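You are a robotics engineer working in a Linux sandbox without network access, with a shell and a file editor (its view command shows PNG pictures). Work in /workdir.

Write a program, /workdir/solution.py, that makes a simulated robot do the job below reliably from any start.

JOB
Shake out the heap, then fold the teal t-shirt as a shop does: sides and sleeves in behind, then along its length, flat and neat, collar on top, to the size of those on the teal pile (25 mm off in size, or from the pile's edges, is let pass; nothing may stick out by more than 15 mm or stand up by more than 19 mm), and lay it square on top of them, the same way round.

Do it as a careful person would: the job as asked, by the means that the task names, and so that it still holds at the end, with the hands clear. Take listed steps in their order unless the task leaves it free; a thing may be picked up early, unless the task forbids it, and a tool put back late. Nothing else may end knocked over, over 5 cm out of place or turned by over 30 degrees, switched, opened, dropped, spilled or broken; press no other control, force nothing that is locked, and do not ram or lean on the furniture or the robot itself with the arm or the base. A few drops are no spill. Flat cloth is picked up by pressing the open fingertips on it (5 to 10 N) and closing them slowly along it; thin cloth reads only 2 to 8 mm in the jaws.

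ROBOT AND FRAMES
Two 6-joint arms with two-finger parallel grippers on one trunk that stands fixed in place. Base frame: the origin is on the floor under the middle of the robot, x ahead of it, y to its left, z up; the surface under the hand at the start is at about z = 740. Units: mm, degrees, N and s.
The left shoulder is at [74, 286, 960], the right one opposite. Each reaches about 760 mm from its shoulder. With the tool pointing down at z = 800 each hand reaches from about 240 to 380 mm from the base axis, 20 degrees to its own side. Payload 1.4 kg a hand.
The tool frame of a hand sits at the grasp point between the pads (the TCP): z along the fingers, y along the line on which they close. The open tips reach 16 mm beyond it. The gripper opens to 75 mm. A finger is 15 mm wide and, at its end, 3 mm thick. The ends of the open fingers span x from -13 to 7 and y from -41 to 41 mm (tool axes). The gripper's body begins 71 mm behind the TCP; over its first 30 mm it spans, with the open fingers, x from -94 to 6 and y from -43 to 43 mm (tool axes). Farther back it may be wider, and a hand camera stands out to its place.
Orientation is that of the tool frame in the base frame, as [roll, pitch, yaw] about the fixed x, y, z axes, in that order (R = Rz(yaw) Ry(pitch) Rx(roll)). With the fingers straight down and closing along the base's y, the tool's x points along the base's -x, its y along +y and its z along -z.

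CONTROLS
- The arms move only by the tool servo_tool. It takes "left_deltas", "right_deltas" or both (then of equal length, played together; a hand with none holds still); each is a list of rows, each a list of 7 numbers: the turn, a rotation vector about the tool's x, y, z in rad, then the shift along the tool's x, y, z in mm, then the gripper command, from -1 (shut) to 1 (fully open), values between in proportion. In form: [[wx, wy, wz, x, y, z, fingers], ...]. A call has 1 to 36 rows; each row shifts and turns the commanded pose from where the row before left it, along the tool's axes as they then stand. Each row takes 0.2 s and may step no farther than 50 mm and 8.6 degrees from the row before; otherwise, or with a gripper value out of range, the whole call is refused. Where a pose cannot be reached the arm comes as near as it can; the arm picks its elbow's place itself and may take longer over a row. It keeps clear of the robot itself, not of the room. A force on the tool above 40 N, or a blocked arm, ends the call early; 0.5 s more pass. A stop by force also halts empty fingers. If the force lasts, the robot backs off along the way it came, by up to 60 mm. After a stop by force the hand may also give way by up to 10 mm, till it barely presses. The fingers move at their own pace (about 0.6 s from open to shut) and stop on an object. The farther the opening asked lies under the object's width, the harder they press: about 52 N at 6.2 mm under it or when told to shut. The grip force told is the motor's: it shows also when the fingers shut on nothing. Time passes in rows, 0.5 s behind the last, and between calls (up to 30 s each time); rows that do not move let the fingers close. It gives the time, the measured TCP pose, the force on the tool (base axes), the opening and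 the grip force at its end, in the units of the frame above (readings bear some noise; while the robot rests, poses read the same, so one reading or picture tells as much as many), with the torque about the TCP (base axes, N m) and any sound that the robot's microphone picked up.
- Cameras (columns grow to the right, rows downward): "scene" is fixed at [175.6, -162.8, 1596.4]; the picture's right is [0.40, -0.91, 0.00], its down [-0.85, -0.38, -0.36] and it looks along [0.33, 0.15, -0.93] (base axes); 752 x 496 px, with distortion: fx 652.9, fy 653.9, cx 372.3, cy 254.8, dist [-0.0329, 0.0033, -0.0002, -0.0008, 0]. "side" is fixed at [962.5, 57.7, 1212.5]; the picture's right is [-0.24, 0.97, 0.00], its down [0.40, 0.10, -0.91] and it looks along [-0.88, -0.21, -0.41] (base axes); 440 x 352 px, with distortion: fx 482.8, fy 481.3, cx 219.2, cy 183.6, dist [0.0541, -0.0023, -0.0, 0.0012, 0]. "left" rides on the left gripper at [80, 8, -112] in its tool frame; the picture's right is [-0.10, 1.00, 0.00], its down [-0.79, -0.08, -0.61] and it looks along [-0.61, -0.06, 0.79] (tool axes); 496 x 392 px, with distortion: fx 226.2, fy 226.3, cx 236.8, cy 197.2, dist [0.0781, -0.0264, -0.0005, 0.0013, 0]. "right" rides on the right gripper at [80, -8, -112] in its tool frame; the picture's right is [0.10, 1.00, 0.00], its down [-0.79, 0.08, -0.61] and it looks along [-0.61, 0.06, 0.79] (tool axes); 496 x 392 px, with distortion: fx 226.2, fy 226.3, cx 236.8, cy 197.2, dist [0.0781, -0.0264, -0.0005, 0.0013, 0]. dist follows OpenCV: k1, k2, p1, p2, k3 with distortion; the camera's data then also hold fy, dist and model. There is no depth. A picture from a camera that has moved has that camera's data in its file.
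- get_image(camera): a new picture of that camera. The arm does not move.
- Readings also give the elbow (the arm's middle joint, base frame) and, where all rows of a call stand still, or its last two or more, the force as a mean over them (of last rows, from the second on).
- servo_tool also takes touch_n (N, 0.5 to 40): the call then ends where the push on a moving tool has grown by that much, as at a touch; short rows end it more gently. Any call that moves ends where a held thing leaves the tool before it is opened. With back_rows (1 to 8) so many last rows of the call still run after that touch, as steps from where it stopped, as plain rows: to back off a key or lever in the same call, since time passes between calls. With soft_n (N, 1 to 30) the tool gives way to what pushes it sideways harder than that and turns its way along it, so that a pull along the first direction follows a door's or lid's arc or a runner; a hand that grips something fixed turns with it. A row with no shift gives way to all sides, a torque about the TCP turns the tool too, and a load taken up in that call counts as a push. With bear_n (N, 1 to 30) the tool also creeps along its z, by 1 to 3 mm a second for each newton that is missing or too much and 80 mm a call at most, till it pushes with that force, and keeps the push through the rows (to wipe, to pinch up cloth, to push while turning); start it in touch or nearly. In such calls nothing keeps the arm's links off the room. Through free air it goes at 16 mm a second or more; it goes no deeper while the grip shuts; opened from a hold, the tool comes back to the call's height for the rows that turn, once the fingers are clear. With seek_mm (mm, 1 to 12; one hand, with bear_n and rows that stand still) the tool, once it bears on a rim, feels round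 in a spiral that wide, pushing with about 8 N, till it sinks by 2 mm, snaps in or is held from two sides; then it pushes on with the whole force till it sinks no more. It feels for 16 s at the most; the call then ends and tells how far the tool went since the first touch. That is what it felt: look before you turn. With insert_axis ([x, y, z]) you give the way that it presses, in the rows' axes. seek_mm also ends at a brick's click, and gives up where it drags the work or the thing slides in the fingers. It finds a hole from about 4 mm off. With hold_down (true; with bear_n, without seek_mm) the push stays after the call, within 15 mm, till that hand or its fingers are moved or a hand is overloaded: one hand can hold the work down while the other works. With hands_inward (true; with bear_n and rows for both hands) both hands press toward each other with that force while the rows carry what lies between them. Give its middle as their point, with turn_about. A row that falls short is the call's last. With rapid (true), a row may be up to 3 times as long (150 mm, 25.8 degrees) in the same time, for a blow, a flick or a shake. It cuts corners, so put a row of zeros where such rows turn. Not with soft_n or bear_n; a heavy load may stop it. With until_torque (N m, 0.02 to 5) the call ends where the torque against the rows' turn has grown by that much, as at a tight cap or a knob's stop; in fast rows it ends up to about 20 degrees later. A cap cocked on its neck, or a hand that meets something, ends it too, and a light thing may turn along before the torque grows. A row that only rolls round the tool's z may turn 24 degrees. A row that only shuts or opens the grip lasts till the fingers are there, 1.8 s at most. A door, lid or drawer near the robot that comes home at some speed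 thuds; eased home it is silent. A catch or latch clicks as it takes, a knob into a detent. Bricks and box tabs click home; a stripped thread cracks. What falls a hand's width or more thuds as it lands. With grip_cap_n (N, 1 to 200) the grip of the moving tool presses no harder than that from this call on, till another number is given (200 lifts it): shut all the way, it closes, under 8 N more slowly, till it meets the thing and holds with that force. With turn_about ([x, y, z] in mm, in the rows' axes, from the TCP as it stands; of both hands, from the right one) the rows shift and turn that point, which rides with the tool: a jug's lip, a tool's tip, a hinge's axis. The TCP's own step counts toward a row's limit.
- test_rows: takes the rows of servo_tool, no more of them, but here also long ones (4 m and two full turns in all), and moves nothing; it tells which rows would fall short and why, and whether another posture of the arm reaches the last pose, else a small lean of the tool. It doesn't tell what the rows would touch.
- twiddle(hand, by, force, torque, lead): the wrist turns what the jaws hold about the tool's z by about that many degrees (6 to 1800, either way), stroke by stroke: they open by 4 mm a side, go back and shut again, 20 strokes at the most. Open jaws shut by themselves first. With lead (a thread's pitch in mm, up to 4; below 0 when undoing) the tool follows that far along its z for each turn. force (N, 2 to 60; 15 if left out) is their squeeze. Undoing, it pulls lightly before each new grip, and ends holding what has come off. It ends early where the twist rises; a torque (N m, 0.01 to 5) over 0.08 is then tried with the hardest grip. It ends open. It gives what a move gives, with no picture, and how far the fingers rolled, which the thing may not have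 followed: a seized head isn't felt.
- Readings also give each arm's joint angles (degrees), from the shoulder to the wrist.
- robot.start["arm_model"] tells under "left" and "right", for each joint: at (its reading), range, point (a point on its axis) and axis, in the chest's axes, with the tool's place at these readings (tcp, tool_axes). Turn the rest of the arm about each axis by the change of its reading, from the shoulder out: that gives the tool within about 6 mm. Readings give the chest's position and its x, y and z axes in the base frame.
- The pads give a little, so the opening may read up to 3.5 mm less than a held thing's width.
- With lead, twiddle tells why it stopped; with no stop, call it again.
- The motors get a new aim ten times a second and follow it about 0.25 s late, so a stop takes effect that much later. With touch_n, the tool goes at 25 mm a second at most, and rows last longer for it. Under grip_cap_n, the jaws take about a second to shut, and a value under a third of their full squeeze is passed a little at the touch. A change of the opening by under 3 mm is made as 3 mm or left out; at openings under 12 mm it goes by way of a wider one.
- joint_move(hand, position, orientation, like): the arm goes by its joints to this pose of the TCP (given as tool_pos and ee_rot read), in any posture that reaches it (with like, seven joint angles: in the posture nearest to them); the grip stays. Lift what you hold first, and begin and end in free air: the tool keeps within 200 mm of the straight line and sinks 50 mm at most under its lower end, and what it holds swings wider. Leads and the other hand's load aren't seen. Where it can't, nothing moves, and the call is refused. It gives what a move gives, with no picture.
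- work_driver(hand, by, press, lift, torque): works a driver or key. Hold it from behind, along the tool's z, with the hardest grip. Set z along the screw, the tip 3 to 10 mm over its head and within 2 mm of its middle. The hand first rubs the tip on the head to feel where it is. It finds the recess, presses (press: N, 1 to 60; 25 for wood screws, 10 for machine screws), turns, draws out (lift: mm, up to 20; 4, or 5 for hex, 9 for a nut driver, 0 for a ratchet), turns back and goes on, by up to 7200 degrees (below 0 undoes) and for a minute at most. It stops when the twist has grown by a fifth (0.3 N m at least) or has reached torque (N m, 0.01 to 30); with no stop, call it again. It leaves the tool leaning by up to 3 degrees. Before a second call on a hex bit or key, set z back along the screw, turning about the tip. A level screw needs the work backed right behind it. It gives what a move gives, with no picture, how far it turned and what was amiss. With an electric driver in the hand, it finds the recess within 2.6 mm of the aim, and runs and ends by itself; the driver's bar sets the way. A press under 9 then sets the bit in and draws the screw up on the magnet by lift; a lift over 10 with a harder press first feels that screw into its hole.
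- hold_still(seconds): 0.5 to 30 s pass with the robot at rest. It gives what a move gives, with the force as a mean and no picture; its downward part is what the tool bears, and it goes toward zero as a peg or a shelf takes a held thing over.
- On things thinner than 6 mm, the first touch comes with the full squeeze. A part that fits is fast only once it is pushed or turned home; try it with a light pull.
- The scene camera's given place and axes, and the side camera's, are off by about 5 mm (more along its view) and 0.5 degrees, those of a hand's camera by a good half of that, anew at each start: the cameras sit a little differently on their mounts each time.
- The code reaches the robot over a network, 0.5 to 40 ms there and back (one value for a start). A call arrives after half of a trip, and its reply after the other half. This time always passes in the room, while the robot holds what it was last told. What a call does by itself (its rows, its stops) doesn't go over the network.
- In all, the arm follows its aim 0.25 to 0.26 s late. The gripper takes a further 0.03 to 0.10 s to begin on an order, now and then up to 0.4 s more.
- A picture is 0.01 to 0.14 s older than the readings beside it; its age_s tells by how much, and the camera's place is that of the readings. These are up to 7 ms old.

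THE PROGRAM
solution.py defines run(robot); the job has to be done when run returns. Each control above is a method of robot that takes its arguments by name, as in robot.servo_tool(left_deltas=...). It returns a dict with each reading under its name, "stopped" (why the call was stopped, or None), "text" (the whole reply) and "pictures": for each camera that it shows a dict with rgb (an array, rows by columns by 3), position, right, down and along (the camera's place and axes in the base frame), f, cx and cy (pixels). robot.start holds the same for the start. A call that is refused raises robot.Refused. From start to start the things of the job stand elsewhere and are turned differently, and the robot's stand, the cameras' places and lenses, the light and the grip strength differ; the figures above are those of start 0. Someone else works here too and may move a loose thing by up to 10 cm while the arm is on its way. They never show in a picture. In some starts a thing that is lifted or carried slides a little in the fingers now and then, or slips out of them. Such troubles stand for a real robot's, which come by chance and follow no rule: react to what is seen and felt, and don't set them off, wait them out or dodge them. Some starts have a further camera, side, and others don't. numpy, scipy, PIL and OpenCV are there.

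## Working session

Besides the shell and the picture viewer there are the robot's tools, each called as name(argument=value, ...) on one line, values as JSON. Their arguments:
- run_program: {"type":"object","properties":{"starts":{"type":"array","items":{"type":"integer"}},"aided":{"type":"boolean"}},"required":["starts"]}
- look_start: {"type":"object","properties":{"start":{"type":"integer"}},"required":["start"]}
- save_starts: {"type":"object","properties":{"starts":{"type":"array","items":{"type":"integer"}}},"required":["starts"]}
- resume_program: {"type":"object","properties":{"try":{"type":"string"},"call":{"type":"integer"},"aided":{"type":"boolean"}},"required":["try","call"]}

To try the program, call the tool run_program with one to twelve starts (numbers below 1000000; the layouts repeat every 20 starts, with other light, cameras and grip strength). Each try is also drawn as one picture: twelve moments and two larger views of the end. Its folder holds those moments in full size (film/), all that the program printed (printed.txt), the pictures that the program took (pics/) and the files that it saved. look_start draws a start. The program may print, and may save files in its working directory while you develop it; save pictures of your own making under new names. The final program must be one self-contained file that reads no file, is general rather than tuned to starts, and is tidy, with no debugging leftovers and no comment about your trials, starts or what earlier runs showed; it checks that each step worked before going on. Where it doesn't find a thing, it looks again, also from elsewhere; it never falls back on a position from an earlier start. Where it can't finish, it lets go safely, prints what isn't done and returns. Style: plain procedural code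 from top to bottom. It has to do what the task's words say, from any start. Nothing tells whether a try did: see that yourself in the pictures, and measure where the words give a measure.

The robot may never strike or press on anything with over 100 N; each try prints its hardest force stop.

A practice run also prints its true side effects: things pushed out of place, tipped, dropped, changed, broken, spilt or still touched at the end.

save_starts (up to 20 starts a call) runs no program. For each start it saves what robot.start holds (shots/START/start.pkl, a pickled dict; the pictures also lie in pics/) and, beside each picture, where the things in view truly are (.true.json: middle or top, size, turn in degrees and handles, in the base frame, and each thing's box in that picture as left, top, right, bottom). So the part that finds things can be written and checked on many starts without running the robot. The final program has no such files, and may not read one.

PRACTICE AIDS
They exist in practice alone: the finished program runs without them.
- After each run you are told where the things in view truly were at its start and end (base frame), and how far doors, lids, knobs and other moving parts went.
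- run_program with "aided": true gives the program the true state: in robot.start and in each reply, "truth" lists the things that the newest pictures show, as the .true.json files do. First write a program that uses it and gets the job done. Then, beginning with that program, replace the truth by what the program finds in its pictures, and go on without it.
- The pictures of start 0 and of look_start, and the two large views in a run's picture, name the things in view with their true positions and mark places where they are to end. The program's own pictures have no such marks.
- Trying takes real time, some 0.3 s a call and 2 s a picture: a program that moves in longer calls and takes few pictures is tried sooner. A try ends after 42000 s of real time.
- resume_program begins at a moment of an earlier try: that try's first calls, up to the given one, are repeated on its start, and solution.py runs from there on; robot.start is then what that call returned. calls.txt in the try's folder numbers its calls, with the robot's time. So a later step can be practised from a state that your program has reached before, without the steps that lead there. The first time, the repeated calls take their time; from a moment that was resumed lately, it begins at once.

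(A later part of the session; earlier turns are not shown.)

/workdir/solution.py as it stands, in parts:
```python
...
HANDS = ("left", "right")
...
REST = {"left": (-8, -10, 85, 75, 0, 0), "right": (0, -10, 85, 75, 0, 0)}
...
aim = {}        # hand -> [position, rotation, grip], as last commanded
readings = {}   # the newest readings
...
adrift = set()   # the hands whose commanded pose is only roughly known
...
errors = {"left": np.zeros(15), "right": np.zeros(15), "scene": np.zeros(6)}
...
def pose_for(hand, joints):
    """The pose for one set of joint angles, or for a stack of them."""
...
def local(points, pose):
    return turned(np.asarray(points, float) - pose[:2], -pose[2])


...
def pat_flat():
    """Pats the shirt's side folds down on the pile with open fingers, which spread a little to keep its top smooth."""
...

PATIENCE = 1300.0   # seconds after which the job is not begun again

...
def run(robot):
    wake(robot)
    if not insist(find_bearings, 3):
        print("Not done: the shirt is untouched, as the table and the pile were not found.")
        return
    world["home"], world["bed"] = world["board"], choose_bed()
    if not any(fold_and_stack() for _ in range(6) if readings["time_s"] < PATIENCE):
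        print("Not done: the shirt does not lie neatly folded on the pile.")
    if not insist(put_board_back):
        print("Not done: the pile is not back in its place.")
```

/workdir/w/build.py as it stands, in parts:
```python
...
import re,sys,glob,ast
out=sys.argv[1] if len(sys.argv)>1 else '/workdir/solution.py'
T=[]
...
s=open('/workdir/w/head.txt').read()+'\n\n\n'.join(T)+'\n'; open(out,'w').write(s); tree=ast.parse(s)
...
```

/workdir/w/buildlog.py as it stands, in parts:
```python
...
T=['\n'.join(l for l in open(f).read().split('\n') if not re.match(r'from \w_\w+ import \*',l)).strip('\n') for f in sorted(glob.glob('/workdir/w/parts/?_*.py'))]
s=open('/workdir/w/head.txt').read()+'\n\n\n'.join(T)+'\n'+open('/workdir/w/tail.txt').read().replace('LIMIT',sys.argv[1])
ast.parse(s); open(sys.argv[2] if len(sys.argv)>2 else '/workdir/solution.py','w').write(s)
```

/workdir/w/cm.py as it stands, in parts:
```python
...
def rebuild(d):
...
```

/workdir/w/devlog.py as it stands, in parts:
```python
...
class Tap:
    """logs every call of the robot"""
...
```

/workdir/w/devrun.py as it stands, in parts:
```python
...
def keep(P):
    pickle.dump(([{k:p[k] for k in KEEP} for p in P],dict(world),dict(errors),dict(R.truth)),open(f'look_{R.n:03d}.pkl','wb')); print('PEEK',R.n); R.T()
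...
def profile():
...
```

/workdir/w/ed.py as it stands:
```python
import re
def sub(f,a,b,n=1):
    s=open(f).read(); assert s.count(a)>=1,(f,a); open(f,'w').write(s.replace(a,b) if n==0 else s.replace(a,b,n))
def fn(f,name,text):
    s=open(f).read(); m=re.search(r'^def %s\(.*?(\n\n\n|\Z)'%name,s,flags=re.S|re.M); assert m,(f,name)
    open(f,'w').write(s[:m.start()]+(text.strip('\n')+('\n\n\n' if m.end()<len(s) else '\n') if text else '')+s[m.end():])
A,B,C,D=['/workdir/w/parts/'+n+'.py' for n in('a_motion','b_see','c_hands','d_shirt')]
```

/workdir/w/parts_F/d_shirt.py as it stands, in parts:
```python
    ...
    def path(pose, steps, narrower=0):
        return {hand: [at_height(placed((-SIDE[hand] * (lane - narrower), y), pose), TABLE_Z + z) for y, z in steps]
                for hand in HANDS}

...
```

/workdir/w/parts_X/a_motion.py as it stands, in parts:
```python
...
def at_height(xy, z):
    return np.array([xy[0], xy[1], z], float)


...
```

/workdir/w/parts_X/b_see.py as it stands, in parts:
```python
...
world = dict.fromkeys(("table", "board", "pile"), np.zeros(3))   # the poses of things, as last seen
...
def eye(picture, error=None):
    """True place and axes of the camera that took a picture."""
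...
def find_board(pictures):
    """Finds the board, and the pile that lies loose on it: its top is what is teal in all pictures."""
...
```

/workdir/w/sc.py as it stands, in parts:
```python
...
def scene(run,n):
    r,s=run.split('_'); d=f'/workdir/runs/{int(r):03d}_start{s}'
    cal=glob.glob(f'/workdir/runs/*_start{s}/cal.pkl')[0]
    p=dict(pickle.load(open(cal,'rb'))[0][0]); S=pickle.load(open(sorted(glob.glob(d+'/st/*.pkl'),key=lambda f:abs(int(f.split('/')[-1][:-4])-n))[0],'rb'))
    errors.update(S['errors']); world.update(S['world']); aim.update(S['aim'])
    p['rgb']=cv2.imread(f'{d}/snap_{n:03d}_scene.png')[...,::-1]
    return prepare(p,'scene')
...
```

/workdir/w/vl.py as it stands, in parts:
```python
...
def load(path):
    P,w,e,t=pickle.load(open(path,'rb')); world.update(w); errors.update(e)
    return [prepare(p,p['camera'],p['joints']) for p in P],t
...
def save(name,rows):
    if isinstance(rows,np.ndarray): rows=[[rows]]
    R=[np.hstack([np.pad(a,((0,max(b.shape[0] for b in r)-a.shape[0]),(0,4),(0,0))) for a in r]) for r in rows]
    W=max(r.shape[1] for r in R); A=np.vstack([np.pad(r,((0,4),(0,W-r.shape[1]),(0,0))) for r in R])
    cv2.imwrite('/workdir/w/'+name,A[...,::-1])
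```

View /workdir/w/o.png

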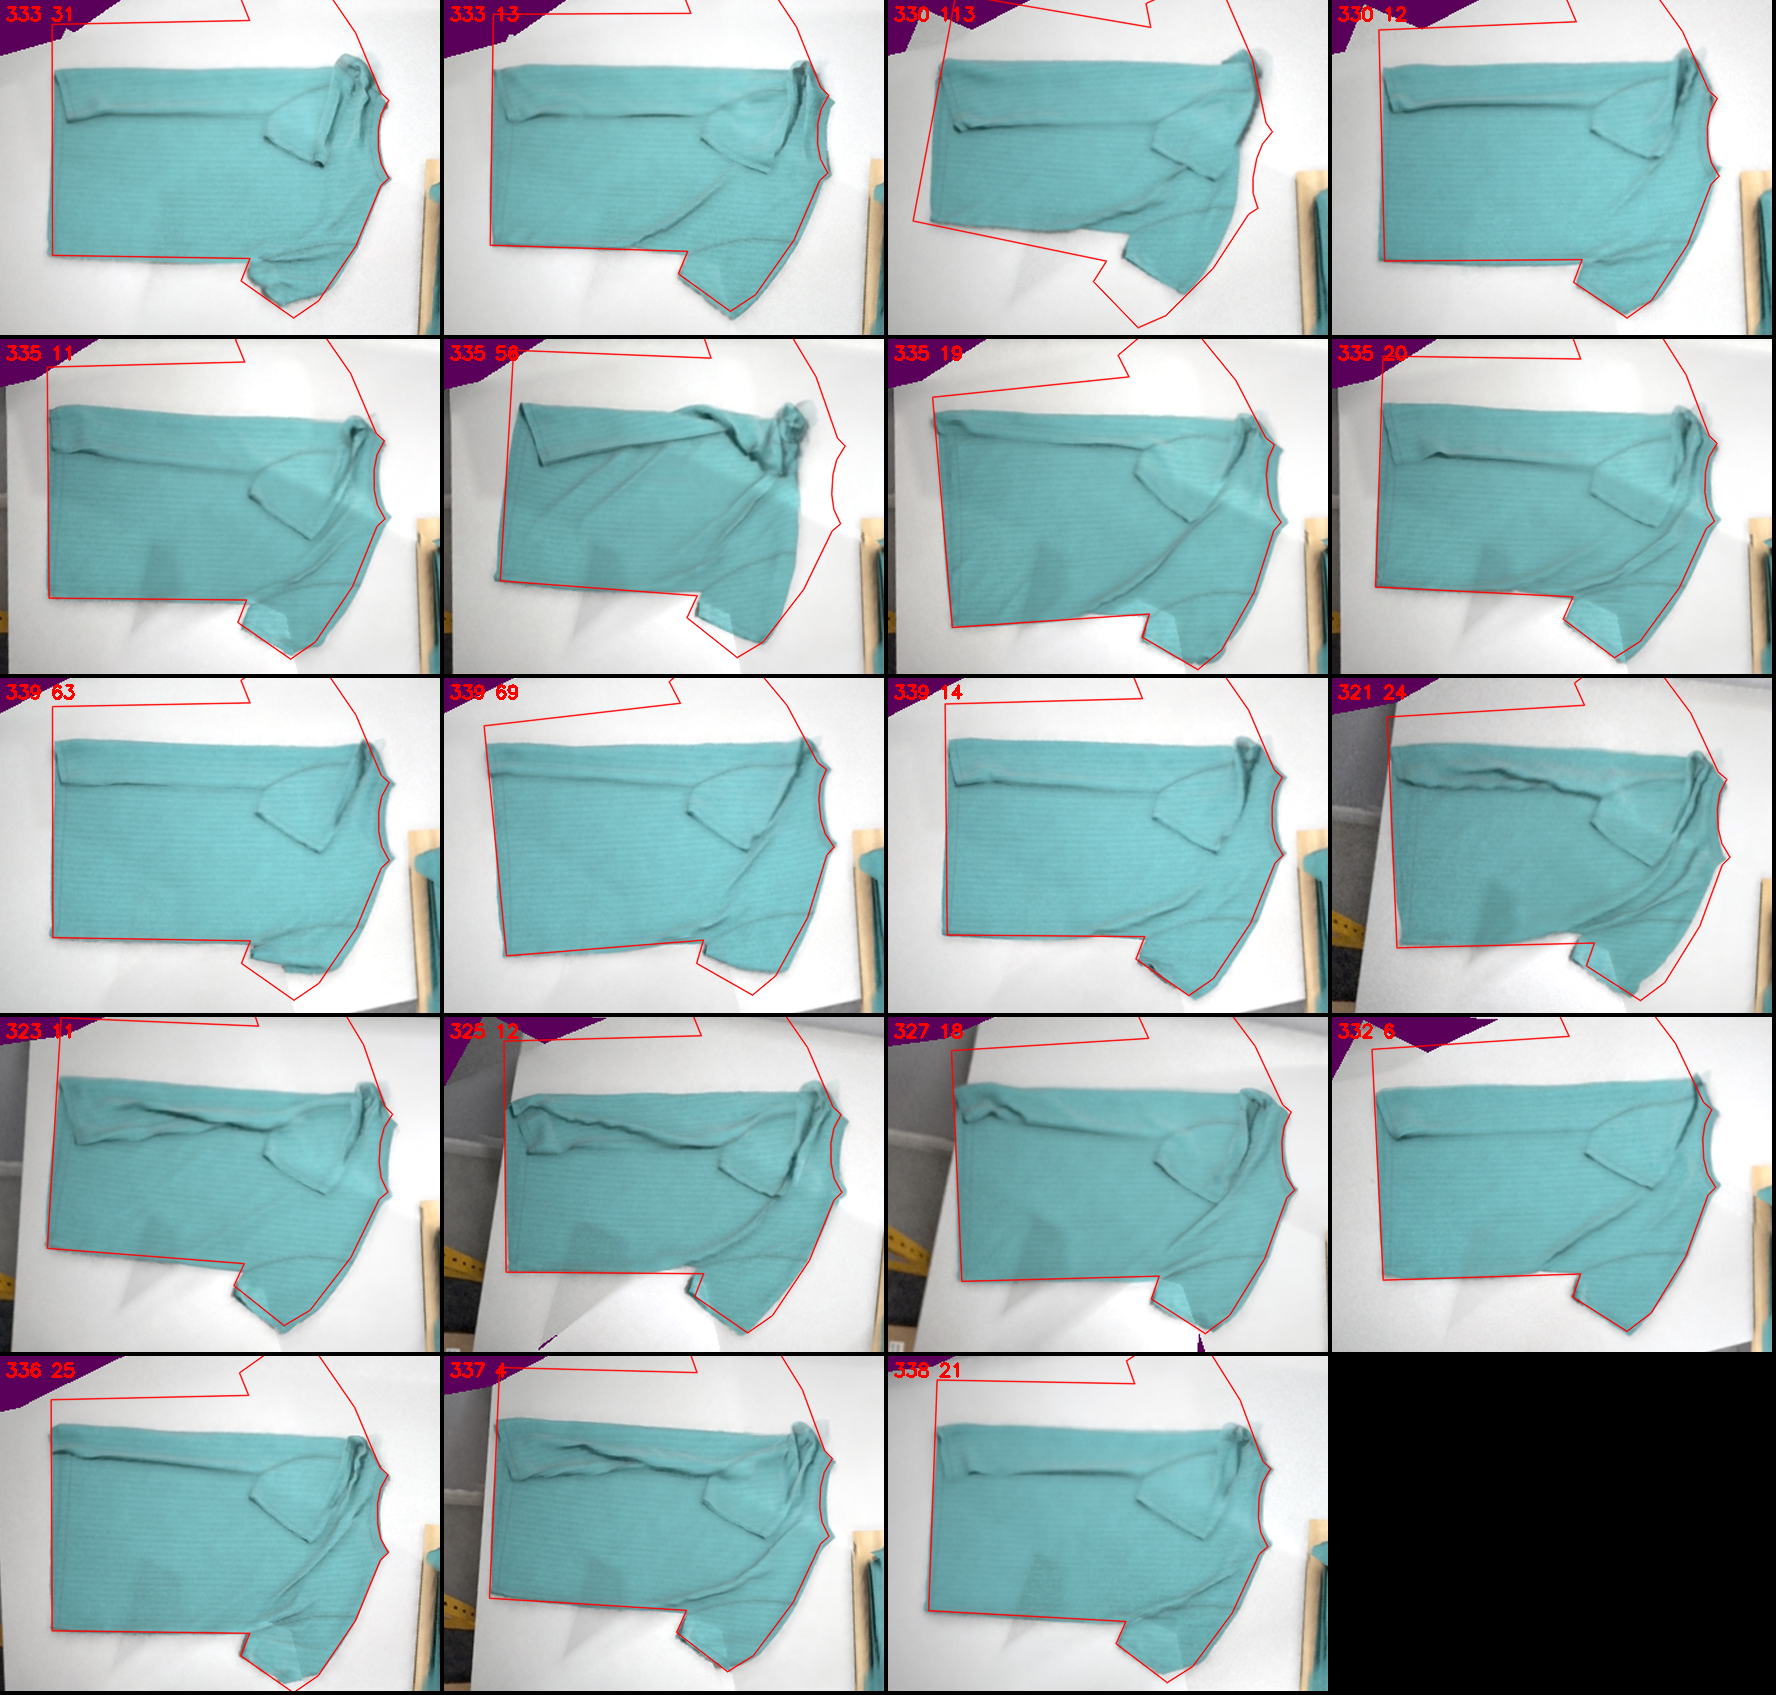

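View /workdir/runs/094_start325/film.png

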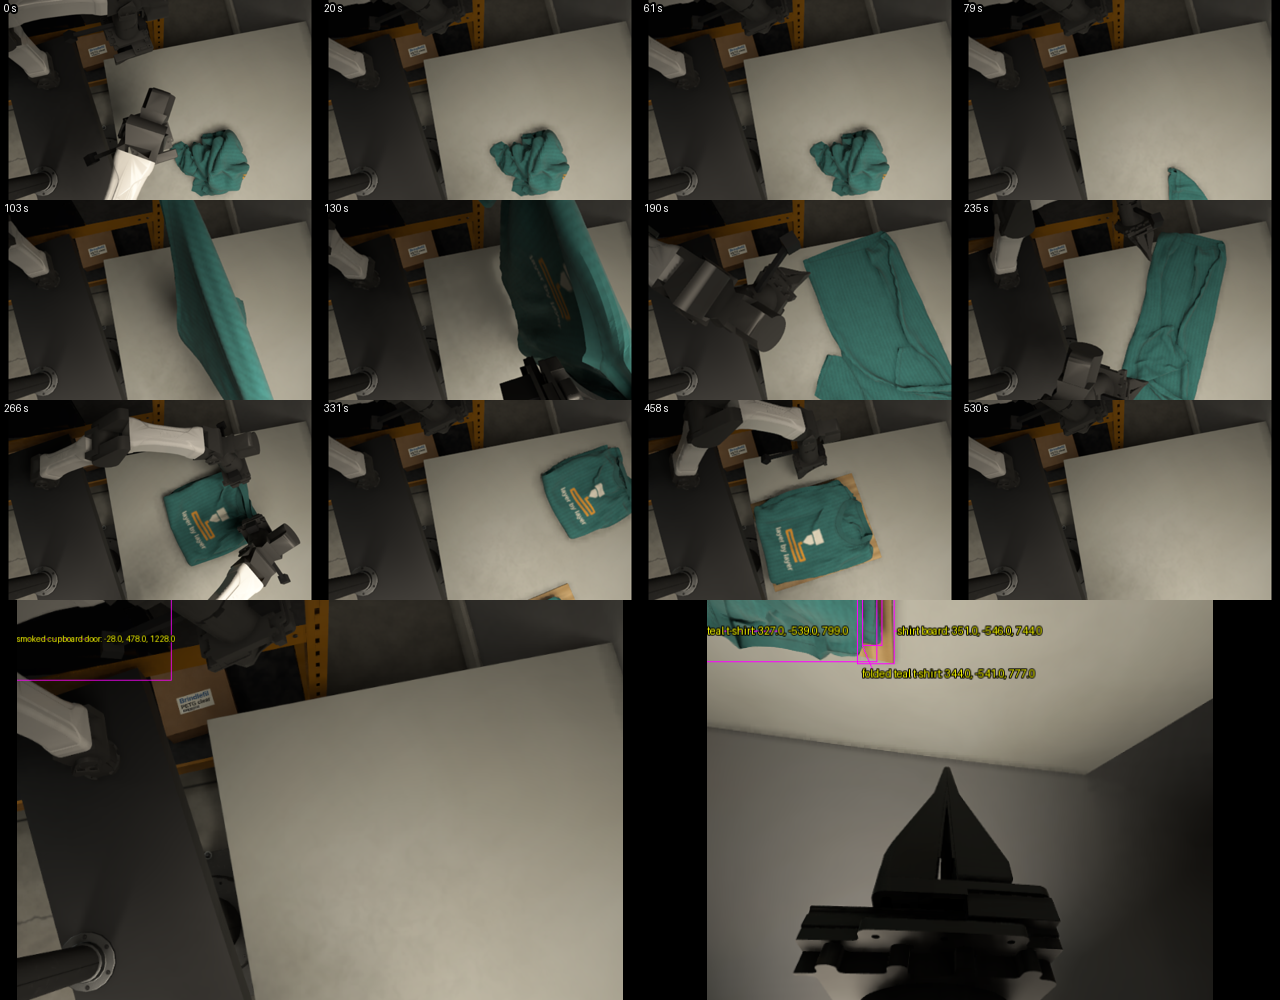

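```bash
cd /workdir/w; sed -n '/def judge/,/^def /p' devrun.py | head -30; grep -h -A0 -i 'judge' ../runs/09[01]_*/log.txt ../runs/08[6-9]_*/log.txt 2>/dev/null | cut -c1-220 | tail -40; cat > /tmp/b4.py <<'E'
from cm import *
ims=[]
for d in sorted(glob.glob('/workdir/runs/094_*')):
    F,kind,looks,get=rebuild(d); P=get(looks[-1]); find_board(P); p=P[0]; pl,ax=eye(p)
    r=(at_height(world['board'],800)-pl)@ax; best=None
    for p in P:
        pl,ax=eye(p); r=(at_height(world['board'],800)-pl)@ax; u,v=p['f']*r[:2]/r[2]+(p['cx'],p['cy'])
        if p['camera']=='left' and 20<u<476 and 20<v<372: best=p,u,v
    for L in looks[::-1]:
        if best: break
        P=get(L); find_board(P)
        for p in P[::2]:
            pl,ax=eye(p); r=(at_height(world['board'],800)-pl)@ax; u,v=p['f']*r[:2]/r[2]+(p['cx'],p['cy'])
            if 20<u<476 and 20<v<372: best=p,u,v
    p,u,v=best; a=cv2.getRectSubPix(np.ascontiguousarray(p['rgb']),(260,200),(u,v)); a=cv2.resize(((a/a.max())**.7*255).astype(np.uint8),None,fx=1.7,fy=1.7,interpolation=cv2.INTER_CUBIC)
    cv2.putText(a,d[-3:],(5,20),0,.6,(255,0,0),2); ims.append(a)
save('o.png',[ims[i:i+4] for i in range(0,len(ims),4)])
ims=[]
for d in sorted(glob.glob('/workdir/runs/094_*')):
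    a=cv2.resize(cv2.imread(d+'/film.png')[600:,:,::-1],None,fx=.5,fy=.5,interpolation=cv2.INTER_AREA); cv2.putText(a,d[-3:],(5,20),0,.6,(255,0,0),2); ims.append(a)
save('o2.png',[ims[i:i+3] for i in range(0,len(ims),3)])
E
python3 - < /tmp/b4.py
```

```text
def judge():
    t,p=R.truth.get('teal t-shirt'),R.truth.get('pile')
    if not t: return
    pose=np.array([*p['centre'][:2],p['yaw']+90]); f=lambda q:np.r_[local(q[:2],pose),q[2]-787].round().astype(int).tolist()
    print('JUDGE corners',[f(q) for q in t['corners']],'neck',f(t['neck']),'middle',f(t['centre']),'top',t['top_z']-787,'own',[f(q) for q in t['own_corners']],'pile in board',local(pose[:2],world['board']),pose[2]-world['board'][2])
def profile():
JUDGE corners [[158, 126, 11], [-170, 138, 27], [-187, -139, 11], [147, -132, 19]] neck [178, 18, 2] middle [-27, 2, 12] top 42.0 own [[114, 86, 8], [49, -27, 6], [2, -8, 5], [-42, 24, 7]] pile in board [-5.5  4.7] 1.687
--
JUDGE corners [[157, 127, 12], [-175, 138, 8], [-187, -139, 11], [142, -139, 7]] neck [177, 18, 2] middle [-27, 2, 12] top 38.0 own [[114, 86, 8], [49, -27, 6], [2, -8, 5], [-42, 24, 7]] pile in board [-5.5  4.7] 1.68730
--
JUDGE corners [[157, 127, 12], [-176, 138, 8], [-187, -139, 11], [142, -139, 7]] neck [176, 18, 2] middle [-27, 2, 12] top 38.0 own [[113, 86, 8], [49, -26, 6], [2, -8, 5], [-42, 24, 7]] pile in board [-5.5  4.7] 1.68730
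--
JUDGE corners [[155, 128, 13], [-176, 139, 7], [-187, -139, 12], [142, -139, 7]] neck [176, 18, 2] middle [-27, 2, 12] top 35.0 own [[113, 86, 8], [49, -26, 6], [2, -8, 5], [-42, 24, 7]] pile in board [-5.5  4.7] 1.68730
--
JUDGE corners [[155, 125, 14], [-176, 139, 7], [-188, -137, 15], [142, -139, 7]] neck [176, 18, 2] middle [-27, 2, 11] top 35.0 own [[113, 86, 8], [49, -26, 6], [2, -8, 5], [-42, 24, 7]] pile in board [-5.5  4.7] 1.68730
--
JUDGE corners [[155, 124, 15], [-176, 139, 7], [-192, -137, 7], [142, -139, 7]] neck [176, 18, 2] middle [-27, 2, 11] top 34.0 own [[113, 86, 8], [49, -27, 6], [2, -8, 5], [-43, 24, 7]] pile in board [-5.5  4.7] 1.687306
--
JUDGE corners [[155, 125, 14], [-176, 139, 7], [-192, -137, 7], [142, -139, 7]] neck [175, 18, 2] middle [-27, 2, 11] top 33.0 own [[113, 85, 8], [49, -27, 6], [2, -8, 5], [-43, 24, 7]] pile in board [-5.5  4.7] 1.687306
--
JUDGE corners [[156, 124, 14], [-176, 139, 7], [-192, -137, 7], [142, -139, 7]] neck [176, 18, 2] middle [-27, 2, 11] top 33.0 own [[113, 86, 8], [49, -27, 6], [2, -8, 5], [-42, 24, 7]] pile in board [-6.3  6.3] 1.758018
--
JUDGE corners [[-142, 120, 10], [-113, -146, 14], [195, -122, 2], [193, 147, -8]] neck [214, 24, -18] middle [33, 4, 10] top 35.0 own [[141, 55, 7], [121, -46, 4], [130, 40, 13], [74, -8, 4]] pile in board [-65.   10.3] 
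--
JUDGE corners [[-143, 120, 6], [-113, -146, 14], [194, -121, -5], [191, 147, -8]] neck [214, 25, -18] middle [33, 4, 10] top 33.0 own [[141, 55, 7], [121, -46, 4], [130, 40, 13], [74, -8, 4]] pile in board [-65.   10.3] 
--
JUDGE corners [[-144, 120, 7], [-113, -145, 14], [194, -120, -5], [191, 148, -8]] neck [213, 26, -18] middle [33, 5, 9] top 32.0 own [[141, 56, 7], [121, -46, 4], [129, 41, 13], [73, -7, 4]] pile in board [-65.    9.3] -
--
JUDGE corners [[-143, 121, 7], [-113, -145, 14], [194, -119, -5], [191, 148, -8]] neck [213, 26, -18] middle [33, 5, 9] top 32.0 own [[141, 56, 7], [121, -46, 4], [129, 41, 13], [73, -7, 4]] pile in board [-65.    9.3] -
--
JUDGE corners [[-143, 121, 7], [-113, -143, 17], [194, -120, -5], [191, 148, -8]] neck [213, 26, -18] middle [33, 5, 9] top 33.0 own [[141, 56, 7], [121, -46, 4], [129, 41, 12], [73, -7, 4]] pile in board [-65.    9.3] -
--
JUDGE corners [[-143, 120, 7], [-117, -146, 11], [194, -121, -5], [190, 148, -11]] neck [214, 25, -18] middle [33, 4, 9] top 32.0 own [[141, 55, 7], [122, -47, 4], [129, 40, 12], [74, -8, 4]] pile in board [-65.   10.3] 
--
JUDGE corners [[-142, 121, 8], [-117, -146, 11], [194, -121, -5], [190, 148, -12]] neck [214, 25, -18] middle [33, 4, 9] top 32.0 own [[141, 55, 7], [122, -47, 4], [129, 40, 12], [74, -8, 4]] pile in board [-65.   10.3] 
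--
JUDGE corners [[190, 147, -13], [-141, 124, 8], [-119, -144, 11], [192, -123, -5]] neck [212, 24, -18] middle [32, 4, 9] top 32.0 own [[141, 55, 7], [120, -46, 4], [129, 40, 12], [73, -8, 4]] pile in board [-63.3  10.3] 
--
JUDGE corners [[-180, 70, 16], [-172, -219, -37], [168, -206, -34], [133, 61, 14]] neck [168, -70, 2] middle [-24, -72, 4] top 41.0 own [[90, -4, 6], [36, -131, 8], [90, -55, 15], [-14, -75, 8]] pile in board [-3.1 60.5]
```

View /workdir/w/o.png

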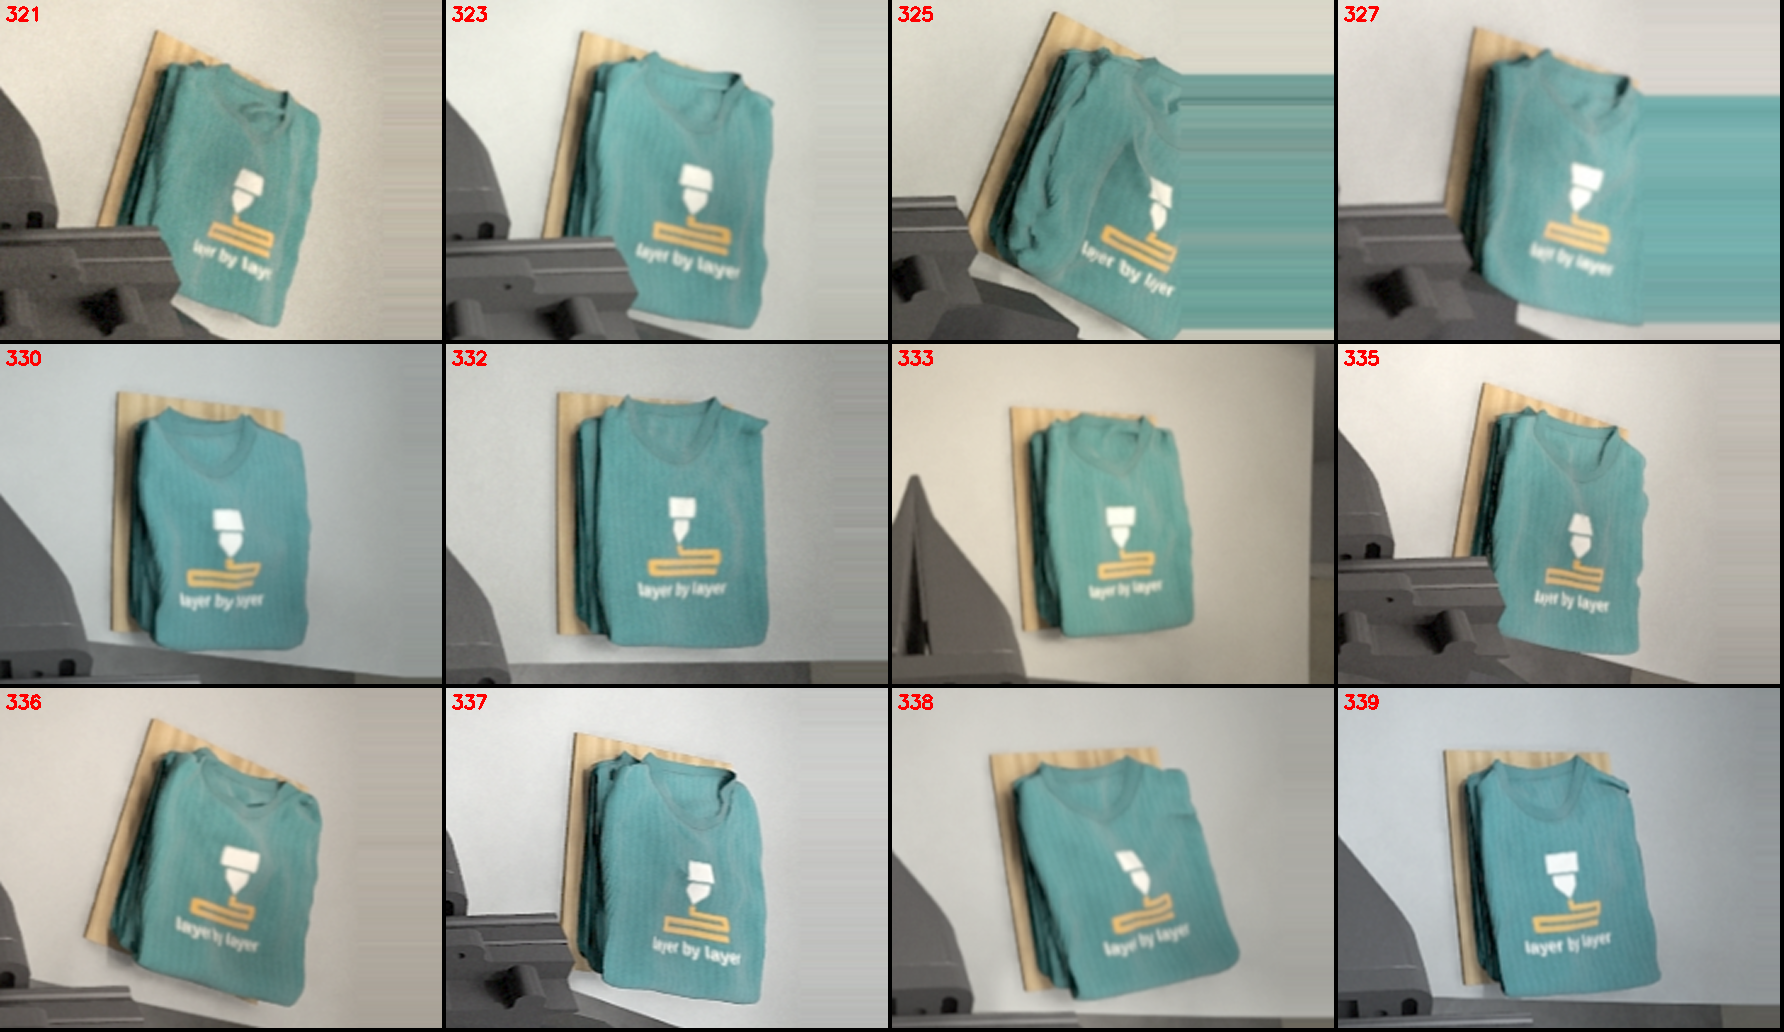

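View /workdir/w/o2.png

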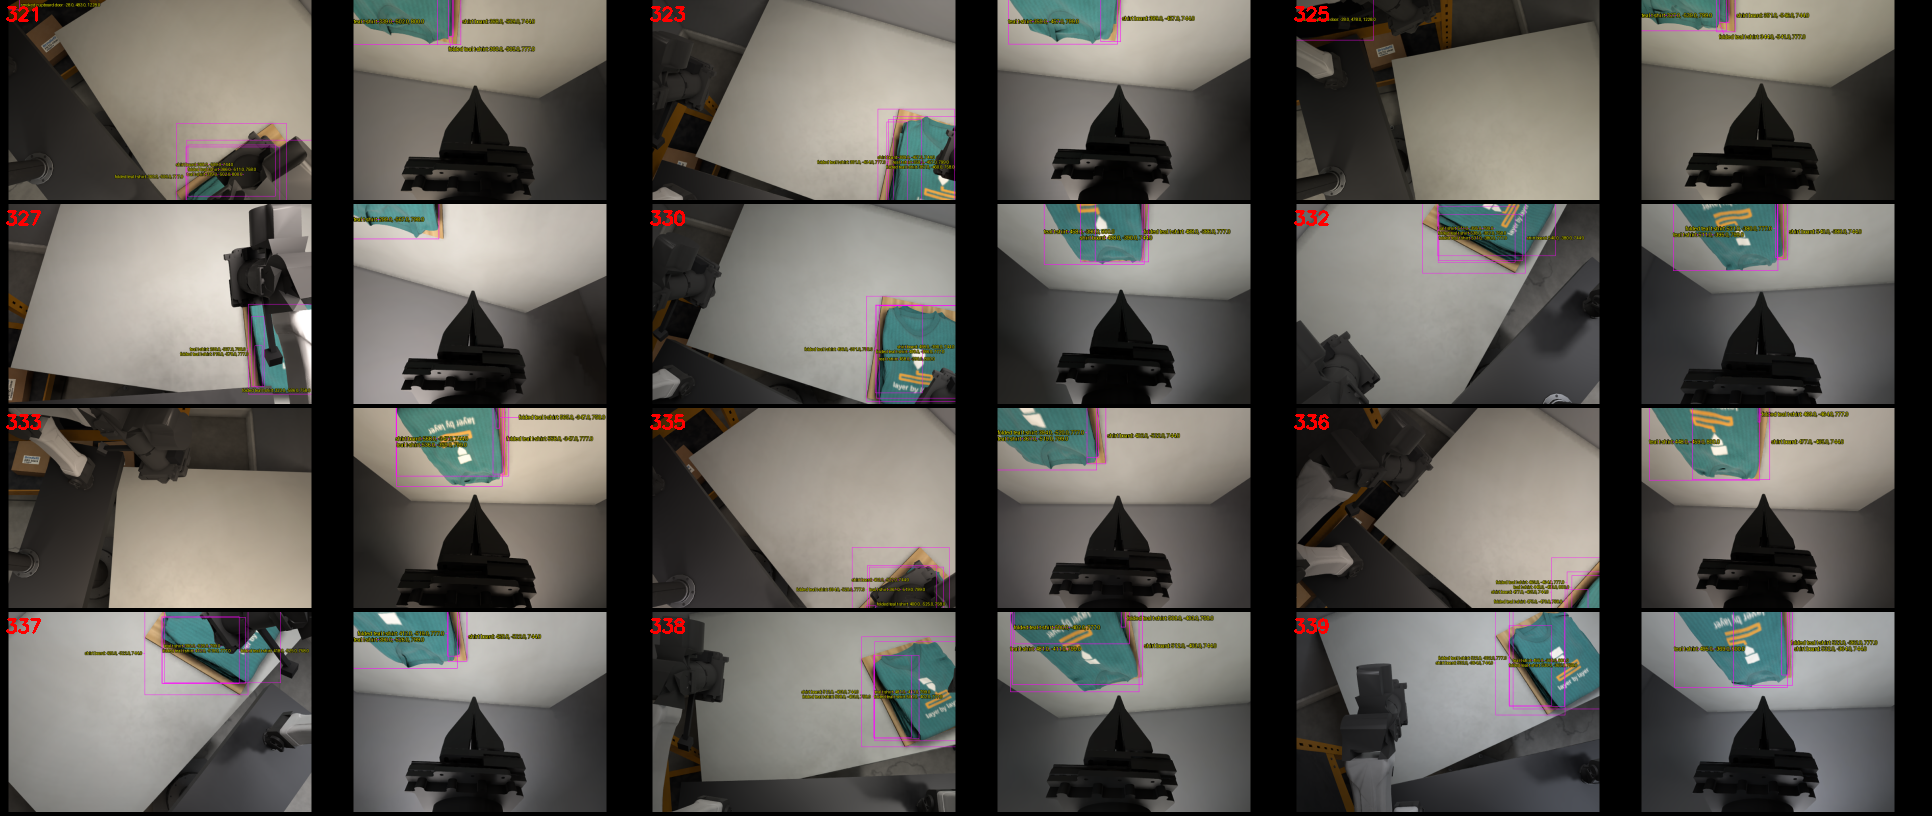

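```bash
cd /workdir; sed -n 1,45p w/devrun.py | cut -c1-260; awk '{printf "%s:%s:%s ", $1,$2,substr($4,1,1)}' runs/094_start336/calls.txt | tr ' ' '\n' | sed -n 285,350p | tr '\n' ' '; ls shots | head -3; cat shots/$(ls shots | head -1)/pics/*scene.true.json | head -c 1800
```

```text
import sys,os,pickle,time,traceback,glob
sys.path.insert(0,'/workdir/w'); sys.path.insert(0,'/workdir/w/parts')
import numpy as np, devlog, importlib
import a_motion as c
np.set_printoptions(precision=1,suppress=True,linewidth=200,legacy='1.25')
MODS=[importlib.import_module(os.path.basename(f)[:-3]) for f in sorted(glob.glob('/workdir/w/parts/?_*.py'))]
def setall(name,v):
    for m in MODS:
        if hasattr(m,name): setattr(m,name,v)
from b_see import *
KEEP=('rgb','position','right','down','along','f','fy','cx','cy','dist','camera','joints')
R=None
def begin(r,resume=None,move=True):
    global R
    MODS[2].devrun=MODS[3].devrun=sys.modules[__name__]; devlog.quiet(); R=devlog.Tap(r,c); setall('robot',R); readings.update(r.start)
    os.makedirs('st',exist_ok=True); R.hook=lambda:dump(f'st/{R.n}.pkl')
    look0=MODS[1].look
    def look(*a,**k):
        P=look0(*a,**k)
        pickle.dump(([{k:p[k] for k in KEEP} for p in P],dict(world),dict(errors),dict(R.truth)),open(f'look_{R.n:03d}.pkl','wb'))
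        print('LOOK',R.n); R.T(); return P
    setall('look',look)
    peek0=MODS[2].peek
    def peek(*a,**k):
        P=peek0(*a,**k)
        pickle.dump(([{k:p[k] for k in KEEP} for p in P],dict(world),dict(errors),dict(R.truth)),open(f'look_{R.n:03d}.pkl','wb'))
        print('PEEK',R.n); R.T(); return P
    setall('peek',peek)
    cal0=MODS[1].calibrate
    def calibrate(high,low,nudge):
        pickle.dump(([{k:p[k] for k in KEEP} for p in high],[{k:p[k] for k in KEEP} for p in low],dict(R.truth)),open('cal.pkl','wb')); s=cal0(high,low,nudge); print('CALSHARE',s)
        b=R.truth.get('shirt board'); print('CAL',world,errors,b and world['board']-[*b['centre'][:2],b['yaw']+90]); return s
    setall('calibrate',calibrate)
    if resume:
        S=pickle.load(open(resume,'rb')); aim.update(S['aim']); world.update(S['world']); errors.update(S['errors']); holding.update(S['holding']); rolls.update(S.get('rolls',{})); R.n=S['n']; R.truth.update(S['truth']); readings.update(S['readings'])
    if resume or not move: return R
    for h in HANDS: aim[h]=[measured(h),None,-1.0]; adopt_measured(h)
    go_to_rest(HANDS,{h:joints_for(h,at_height(aim[h][0],max(aim[h][0][2],1000)),aim[h][1]) for h in HANDS})
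    return R
def mark(tag):
    print('MARK',tag,R.n,time.strftime('%H:%M:%S')); R.T(); b=R.truth.get('shirt board')
    if b: print('    board',b['centre'],b['yaw']+90,world.get('board'))
    dump(f'st/{R.n}.pkl'); sys.stdout.flush()
def dump(f):
    pickle.dump(dict(aim=aim,world=world,errors=errors,holding=holding,rolls=rolls,n=R.n,truth=R.truth,readings={k:v for k,v in readings.items() if k not in('pictures','truth')}),open(f,'wb'))
285:382.8:s 286:383.7:s 287:384.9:s 288:386.0:s 289:387.2:s 290:388.5:s 291:389.3:s 292:390.2:s 293:391.6:s 294:392.9:s 295:395.2:s 296:395.3:g 297:395.3:g 298:398.9:s 299:398.9:g 300:399.0:g 301:401.2:s 302:404.0:s 303:404.0:g 304:404.0:g 305:407.6:s 306:407.6:g 307:407.7:g 308:409.9:s 309:412.6:s 310:413.5:s 311:414.7:s 312:416.4:s 313:417.8:s 314:419.0:s 315:420.8:s 316:423.4:s 317:424.5:s 318:426.7:s 319:428.2:s 320:429.1:s 321:430.9:s 322:431.8:s 323:433.4:s 324:434.3:s 325:436.1:s 326:437.4:s 327:438.9:s 328:440.4:s 329:442.3:s 330:443.3:s 331:445.1:s 332:446.9:s 333:448.9:s 334:450.9:s 335:452.9:s 336:455.2:s 337:455.9:j 338:456.7:j 339:459.0:s 340:459.0:g 341:459.1:g 342:462.7:s 343:462.7:g 344:462.7:g 345:464.9:s 346:465.6:j 347:466.4:j 348:468.0:s 349:469.0:s 350:469.9:s 0
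1
10
{"time_s": 0.0, "things": [{"name": "teal t-shirt", "centre": [497.0, -159.0, 784.0], "corners": [[594.0, -72.0, 750.0], [440.0, -79.0, 801.0], [406.0, -229.0, 743.0], [621.0, -259.0, 747.0]], "top_z": 884.0, "own_corners": [[482.0, -252.0, 744.0], [482.0, -144.0, 742.0], [599.0, -268.0, 752.0], [422.0, -211.0, 741.0]], "lies_open": 0.12, "neck": [556.0, -61.0, 745.0], "box": [391, 196, 528, 361]}, {"name": "folded teal t-shirt", "centre": [355.0, -511.0, 777.0], "size": [286.0, 372.0, 20.0], "yaw": -103.0, "tilt": 0, "foot_top_z": [768.0, 787.0], "box": [652, 331, 759, 511]}, {"name": "folded teal t-shirt", "centre": [360.0, -518.0, 758.0], "size": [286.0, 372.0, 20.0], "yaw": -105.0, "tilt": 0, "foot_top_z": [748.0, 768.0], "box": [667, 332, 716, 351]}, {"name": "shirt board", "centre": [362.0, -517.0, 744.0], "size": [320.0, 390.0, 8.0], "yaw": -104.0, "tilt": 0, "foot_top_z": [740.0, 748.0], "box": [510, 301, 759, 512]}]}
```

```bash
cd /workdir/w; cat > mkres.py <<'E'
"""mkres.py START LOOKS_FROM_END < code: a solution.py that resumes a clean try before its pats"""
from cm import *
import subprocess
F,kind,looks,get=rebuild(f'/workdir/runs/094_start{sys.argv[1]}'); world['home']=world['board']; find_board(get(looks[-int(sys.argv[2])])); print(world)
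subprocess.run(['python3','/workdir/w/build.py'])
t=open('/workdir/w/tail.txt').read(); t=t[:t.index('look0, peek0')]
t+='''
TR={}
def note(r):
    T=r.get('truth') or []
    for t in (T.get('things',[]) if isinstance(T,dict) else T):
        TR['pile' if t['name'].startswith('folded') and t['centre'][2]>770 else t['name']]=t
    return r
def judge(tag=''):
    note(readings); t,p=TR.get('teal t-shirt'),TR.get('pile')
    if not t: return print('no truth')
    pose=np.array([*p['centre'][:2],p['yaw']+90]) if p else world['pile']; f=lambda q:np.r_[local(q[:2],pose),q[2]-787].round().astype(int).tolist()
    print('JUDGE',tag,'top',t['top_z']-787,'corners',[f(q) for q in t['corners']],'neck',f(t['neck']),'middle',f(t['centre']),'own',[f(q) for q in t['own_corners'][2:]],pose,flush=True)
devrun.judge=judge
look0=look
look=lambda *a: devrun.keep(look0(*a),'LOOK')
def run(r):
    global robot
    sys.stdout=open('log.txt','w'); robot=Tap(r); readings.update(r.start)
    world.update({k:np.array(v) for k,v in %r.items()}); errors.update({k:np.array(v) for k,v in %r.items()})
    for h in HANDS: aim[h]=[*pose_for(h,REST[h]),-0.2 if h=='left' else -1]
    adrift.update(HANDS)
    try: exec(%r,globals())
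    except Exception: traceback.print_exc(file=sys.stdout)
    sys.stdout.flush()
'''%({k:v.tolist() for k,v in world.items()},{k:v.tolist() for k,v in errors.items()},sys.stdin.read())
open('/workdir/solution.py','a').write(t)
E
cat > /tmp/e.py <<'E'
from ed import *
sub(D,'PATIENCE = 1300.0','PATIENCE = 3000.0')
sub(D,'for _ in range(6) if readings','for _ in range(10) if readings')
E
python3 - < /tmp/e.py; grep -n "truth" devlog.py | head; python3 mkres.py 336 5 <<'E'
judge('start'); profile(); pat_flat(); judge('end'); profile(); look(); judge('look')
E
cd ..; cat > /tmp/r2.py <<'E'
import sys,glob,json,os,cv2,numpy as np,time
sys.path[:0]=['/workdir/w','/workdir/w/parts','/workdir']; os.chdir('/tmp')
import fake, solution as S
d='/workdir/runs/093_start304/pics/'
class R(fake.Fake):
    def get_image(s,camera):
        f=f'000_{camera}.png'
        return {'pictures':{camera:{**json.load(open(d+f[:-3]+'json')),'rgb':cv2.imread(d+f)[...,::-1]}}}
    def joint_move(s,hand,position,orientation):
        s.p[hand][:2]=np.array(position),S.Rotation.from_euler('xyz',orientation,degrees=True).as_matrix(); return s.rd()
    def rd(s): return {**super().rd(),'truth':json.load(open(glob.glob('/workdir/shots/0/pics/*scene.true.json')[0]))['things']}
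S.run(R())
E
python3 -B /tmp/r2.py; grep -v '^#' /tmp/log.txt | cut -c1-150
```

```text
5:        s.r=robot; s.core=core; s.start=robot.start; s.Refused=robot.Refused; s.n=0; s.truth={}; s.note(robot.start); s.picn=0; s.hook=None
7:        for t in r.get('truth',[]) or []:
10:            s.truth[k]=t
12:        t=s.truth.get('teal t-shirt')
1461 lines; longest 137
{'table': array([ 617.2, -291.8,    2.5]), 'board': array([390.2,  40. ,  -0.2]), 'pile': array([381.5,  34.9,   2.6]), 'home': array([ 475.4, -472.6,   -7.4])}
JUDGE start top 97.0 corners [[134, 482, -37], [-14, 440, 14], [-14, 286, -44], [202, 305, -40]] neck [95, 484, -42] middle [59, 375, -3] own [[183, 2
PEEK 9
JUDGE end top 97.0 corners [[134, 482, -37], [-14, 440, 14], [-14, 286, -44], [202, 305, -40]] neck [95, 484, -42] middle [59, 375, -3] own [[183, 292
PEEK 26
LOOK 35
JUDGE look top 97.0 corners [[134, 482, -37], [-14, 440, 14], [-14, 286, -44], [202, 305, -40]] neck [95, 484, -42] middle [59, 375, -3] own [[183, 29
```

```bash
cd /workdir/w; python3 mkres.py 336 5 <<'E'
judge('start'); pat_flat(); judge('end'); profile(); look(); judge('look')
E
```

```text
1461 lines; longest 137
{'table': array([ 617.2, -291.8,    2.5]), 'board': array([390.2,  40. ,  -0.2]), 'pile': array([381.5,  34.9,   2.6]), 'home': array([ 475.4, -472.6,   -7.4])}
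```

resume_program(try="094_start336", call=328, aided=true)

```text
start 336: the program ran to its end; ended at 471 s after 26 calls; force stops 0; side effects: shirt board was pushed out of place; picture: runs/095_start336/film.png
truly, at the start (base frame, mm): teal t-shirt middle [531.0, -40.0, 784.0], its own corners (two of the hem, then the upper outer ends) [[519.0, 53.0, 744.0], [550.0, -50.0, 742.0], [402.0, 34.0, 752.0], [587.0, 31.0, 741.0]], the middle of its top edge [504.0, -151.0, 745.0], 12% lying open; smoked cupboard door middle [-91.0, 459.0, 1228.0], turned to 0.0 degrees (shut 0.0, open 110.0)
truly, at the end (base frame, mm): teal t-shirt middle [361.0, 41.0, 800.0], its own corners (two of the hem, then the upper outer ends) [[473.0, 60.0, 796.0], [494.0, -41.0, 790.0], [434.0, 88.0, 813.0], [401.0, 17.0, 806.0]], the middle of its top edge [537.0, 62.0, 789.0], 28% lying open; folded teal t-shirt middle [383.0, 38.0, 777.0], turned -89.0 degrees; folded teal t-shirt middle [390.0, 33.0, 758.0], turned -91.0 degrees; shirt board middle [392.0, 39.0, 744.0], turned -90.0 degrees
truly, parts that move: smoked cupboard door turns from 0 (shut) to 110 (open) degrees: 0 at the start, 0 to 0 on the way, 0 at the end
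```

```bash
cd /workdir/w; cut -c1-260 ../runs/095_start336/log.txt; cat pf.py; python3 pf.py 95_336:$(ls ../runs/095_start336/look_* | head -1 | sed 's/.*look_0*//;s/.pkl//')
```

```text
JUDGE start top 39.0 corners [[143, 127, 9], [-189, 122, 23], [-168, -147, 15], [158, -110, 9]] neck [156, 21, 2] middle [-22, 4, 14] own [[53, 50, 26], [18, -20, 19]] [383.  38.   1.]
#1 3r 442.3s 7R  |l 254,131,923 e2,-1,4 F-0,-2,1 w74.9 |r 257,-60,926 e0,2,3 F-0,1,1 w74.6
#2 2r 443.3s 2  |l 254,132,871 e2,-0,4 F-1,0,2 w74.9 |r 258,-60,875 e2,2,4 F0,1,3 w74.6
#3 20r 445.1s 6  |l 249,140,866 e-2,-1,-1 F-0,-1,-1 w74.9 |r 253,-72,868 e-3,0,-4 F-0,1,-2 w74.6
#4 29r 446.9s 6  |l 287,142,866 e-2,1,-2 F0,-1,-0 w74.9 |r 293,-70,866 e-2,-2,-4 F0,1,-2 w74.6
#5 26r 448.9s 7  |l 357,144,864 e-3,-3,-3 F-0,-0,-1 w74.9 |r 364,-68,864 e-3,0,-5 F-1,0,-1 w74.6
#6 23r 450.9s 7  |l 427,147,862 e-3,-3,-4 F0,0,-1 w74.9 |r 434,-65,859 e-3,1,-9 F-1,-1,-1 w74.6
#7 22r 452.9s 7  |l 465,149,860 e-5,-4,-6 F-2,0,-0 w74.9 |r 474,-64,857 e-4,2,-10 F-2,1,-2 w74.6
#8 4r 455.2s 9R  |l 336,259,1113 e2,-3,2 F0,-1,1 w74.9 |r 339,-299,1112 e2,1,1 F2,0,2 w74.6
#9 1r 456.0s 0  |l 336,260,1112 e2,-1,1 F0,-1,1 w74.9 |r 339,-299,1112 e2,1,1 F1,1,1 w74.6
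#10 1r 456.7s 0  |l 336,260,1112 e2,-1,1 F1,-0,0 w74.9 |r 339,-299,1111 e2,1,0 F1,-0,1 w74.6
JUDGE end top 39.0 corners [[141, 129, 8], [-189, 121, 23], [-170, -147, 12], [155, -113, 8]] neck [154, 21, 2] middle [-22, 3, 13] own [[52, 49, 26], [18, -21, 19]] [383.  38.   1.]
#11 3r 458.4s 6R  |l 223,282,832 e2,-2,2 F1,0,0 w74.9 |r 244,-220,835 e3,0,4 F1,-0,-0 w74.6
#14 3r 460.5s 7R  |l 381,333,836 e3,-1,4 F1,2,1 w74.9 |r 416,-269,828 e4,-3,4 F-0,0,1 w74.6
#17 3r 462.9s 8R  |l 333,261,1111 e-2,-1,-0 F-1,0,-1 w74.9 |r 338,-301,1108 e1,-1,-4 F-1,-1,-2 w74.6
PEEK 17
#20 3r 465.3s 9R  |l 468,168,1034 e-3,-1,-0 F-1,-1,-0 w0.0 |r 351,-116,1100 e-1,-1,1 F0,-1,-1 w0.0
#23 5r 468.9s 15R  |l 371,88,1199 e2,-2,-6 F1,0,-1 w0.0 |r 445,-520,1090 e0,-0,3 F-2,1,-2 w0.0
#26 3r 471.2s 8R  |l 336,261,1112 e1,-1,1 F2,-1,2 w0.0 |r 338,-302,1111 e1,-2,-0 F2,-1,2 w0.0
LOOK 26
JUDGE look top 39.0 corners [[141, 129, 8], [-189, 121, 23], [-170, -147, 12], [155, -113, 8]] neck [154, 21, 2] middle [-22, 3, 13] own [[52, 49, 26], [18, -21, 19]] [383.  38.   1.]
"""pf.py run_start:n,.. : low views, levelled, with lines at 0,10..40 mm over the pile's middle and near side"""
from vl import *
rows=[]
for a in sys.argv[1:]:
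    r,ns=a.split(':'); r,s=r.split('_'); d=glob.glob(f'/workdir/runs/{int(r):03d}_start{s}')[0]
    for n in ns.split(','):
        P,t=load(f'{d}/look_{int(n):03d}.pkl'); ims=[]
        for p in P[2:]:
            place,axes=eye(p); pile=world['pile']; sd=SIDE[p['camera']]
            X,Z=np.meshgrid(np.arange(-230,230,.5),np.arange(70,-55,-.5))
            Q=np.dstack([placed(np.dstack([X,X*0+sd*110]),pile),Z+787]); ray=(Q-place)@axes; x,y=ray[...,0]/ray[...,2],ray[...,1]/ray[...,2]
            k1,k2=p['dist'][:2]; r2=x*x+y*y; sc=1+k1*r2+k2*r2*r2
            im=cv2.remap(p['rgb'],(p['f']*x*sc+p['cx']).astype('f4'),(p['fy']*y*sc+p['cy']).astype('f4'),cv2.INTER_CUBIC)
            im=np.clip(im*(200/np.percentile(im,90)),0,255).astype(np.uint8)
            for z in range(0,41,10): im[140-2*z,::12]=(255,255,0)
            cv2.putText(im,f'{s}:{n} {p["camera"]} z{place[2]-787:.0f}',(4,14),0,.5,(255,0,0)); ims.append(im)
        rows.append(ims)
save('o.png',rows)
```

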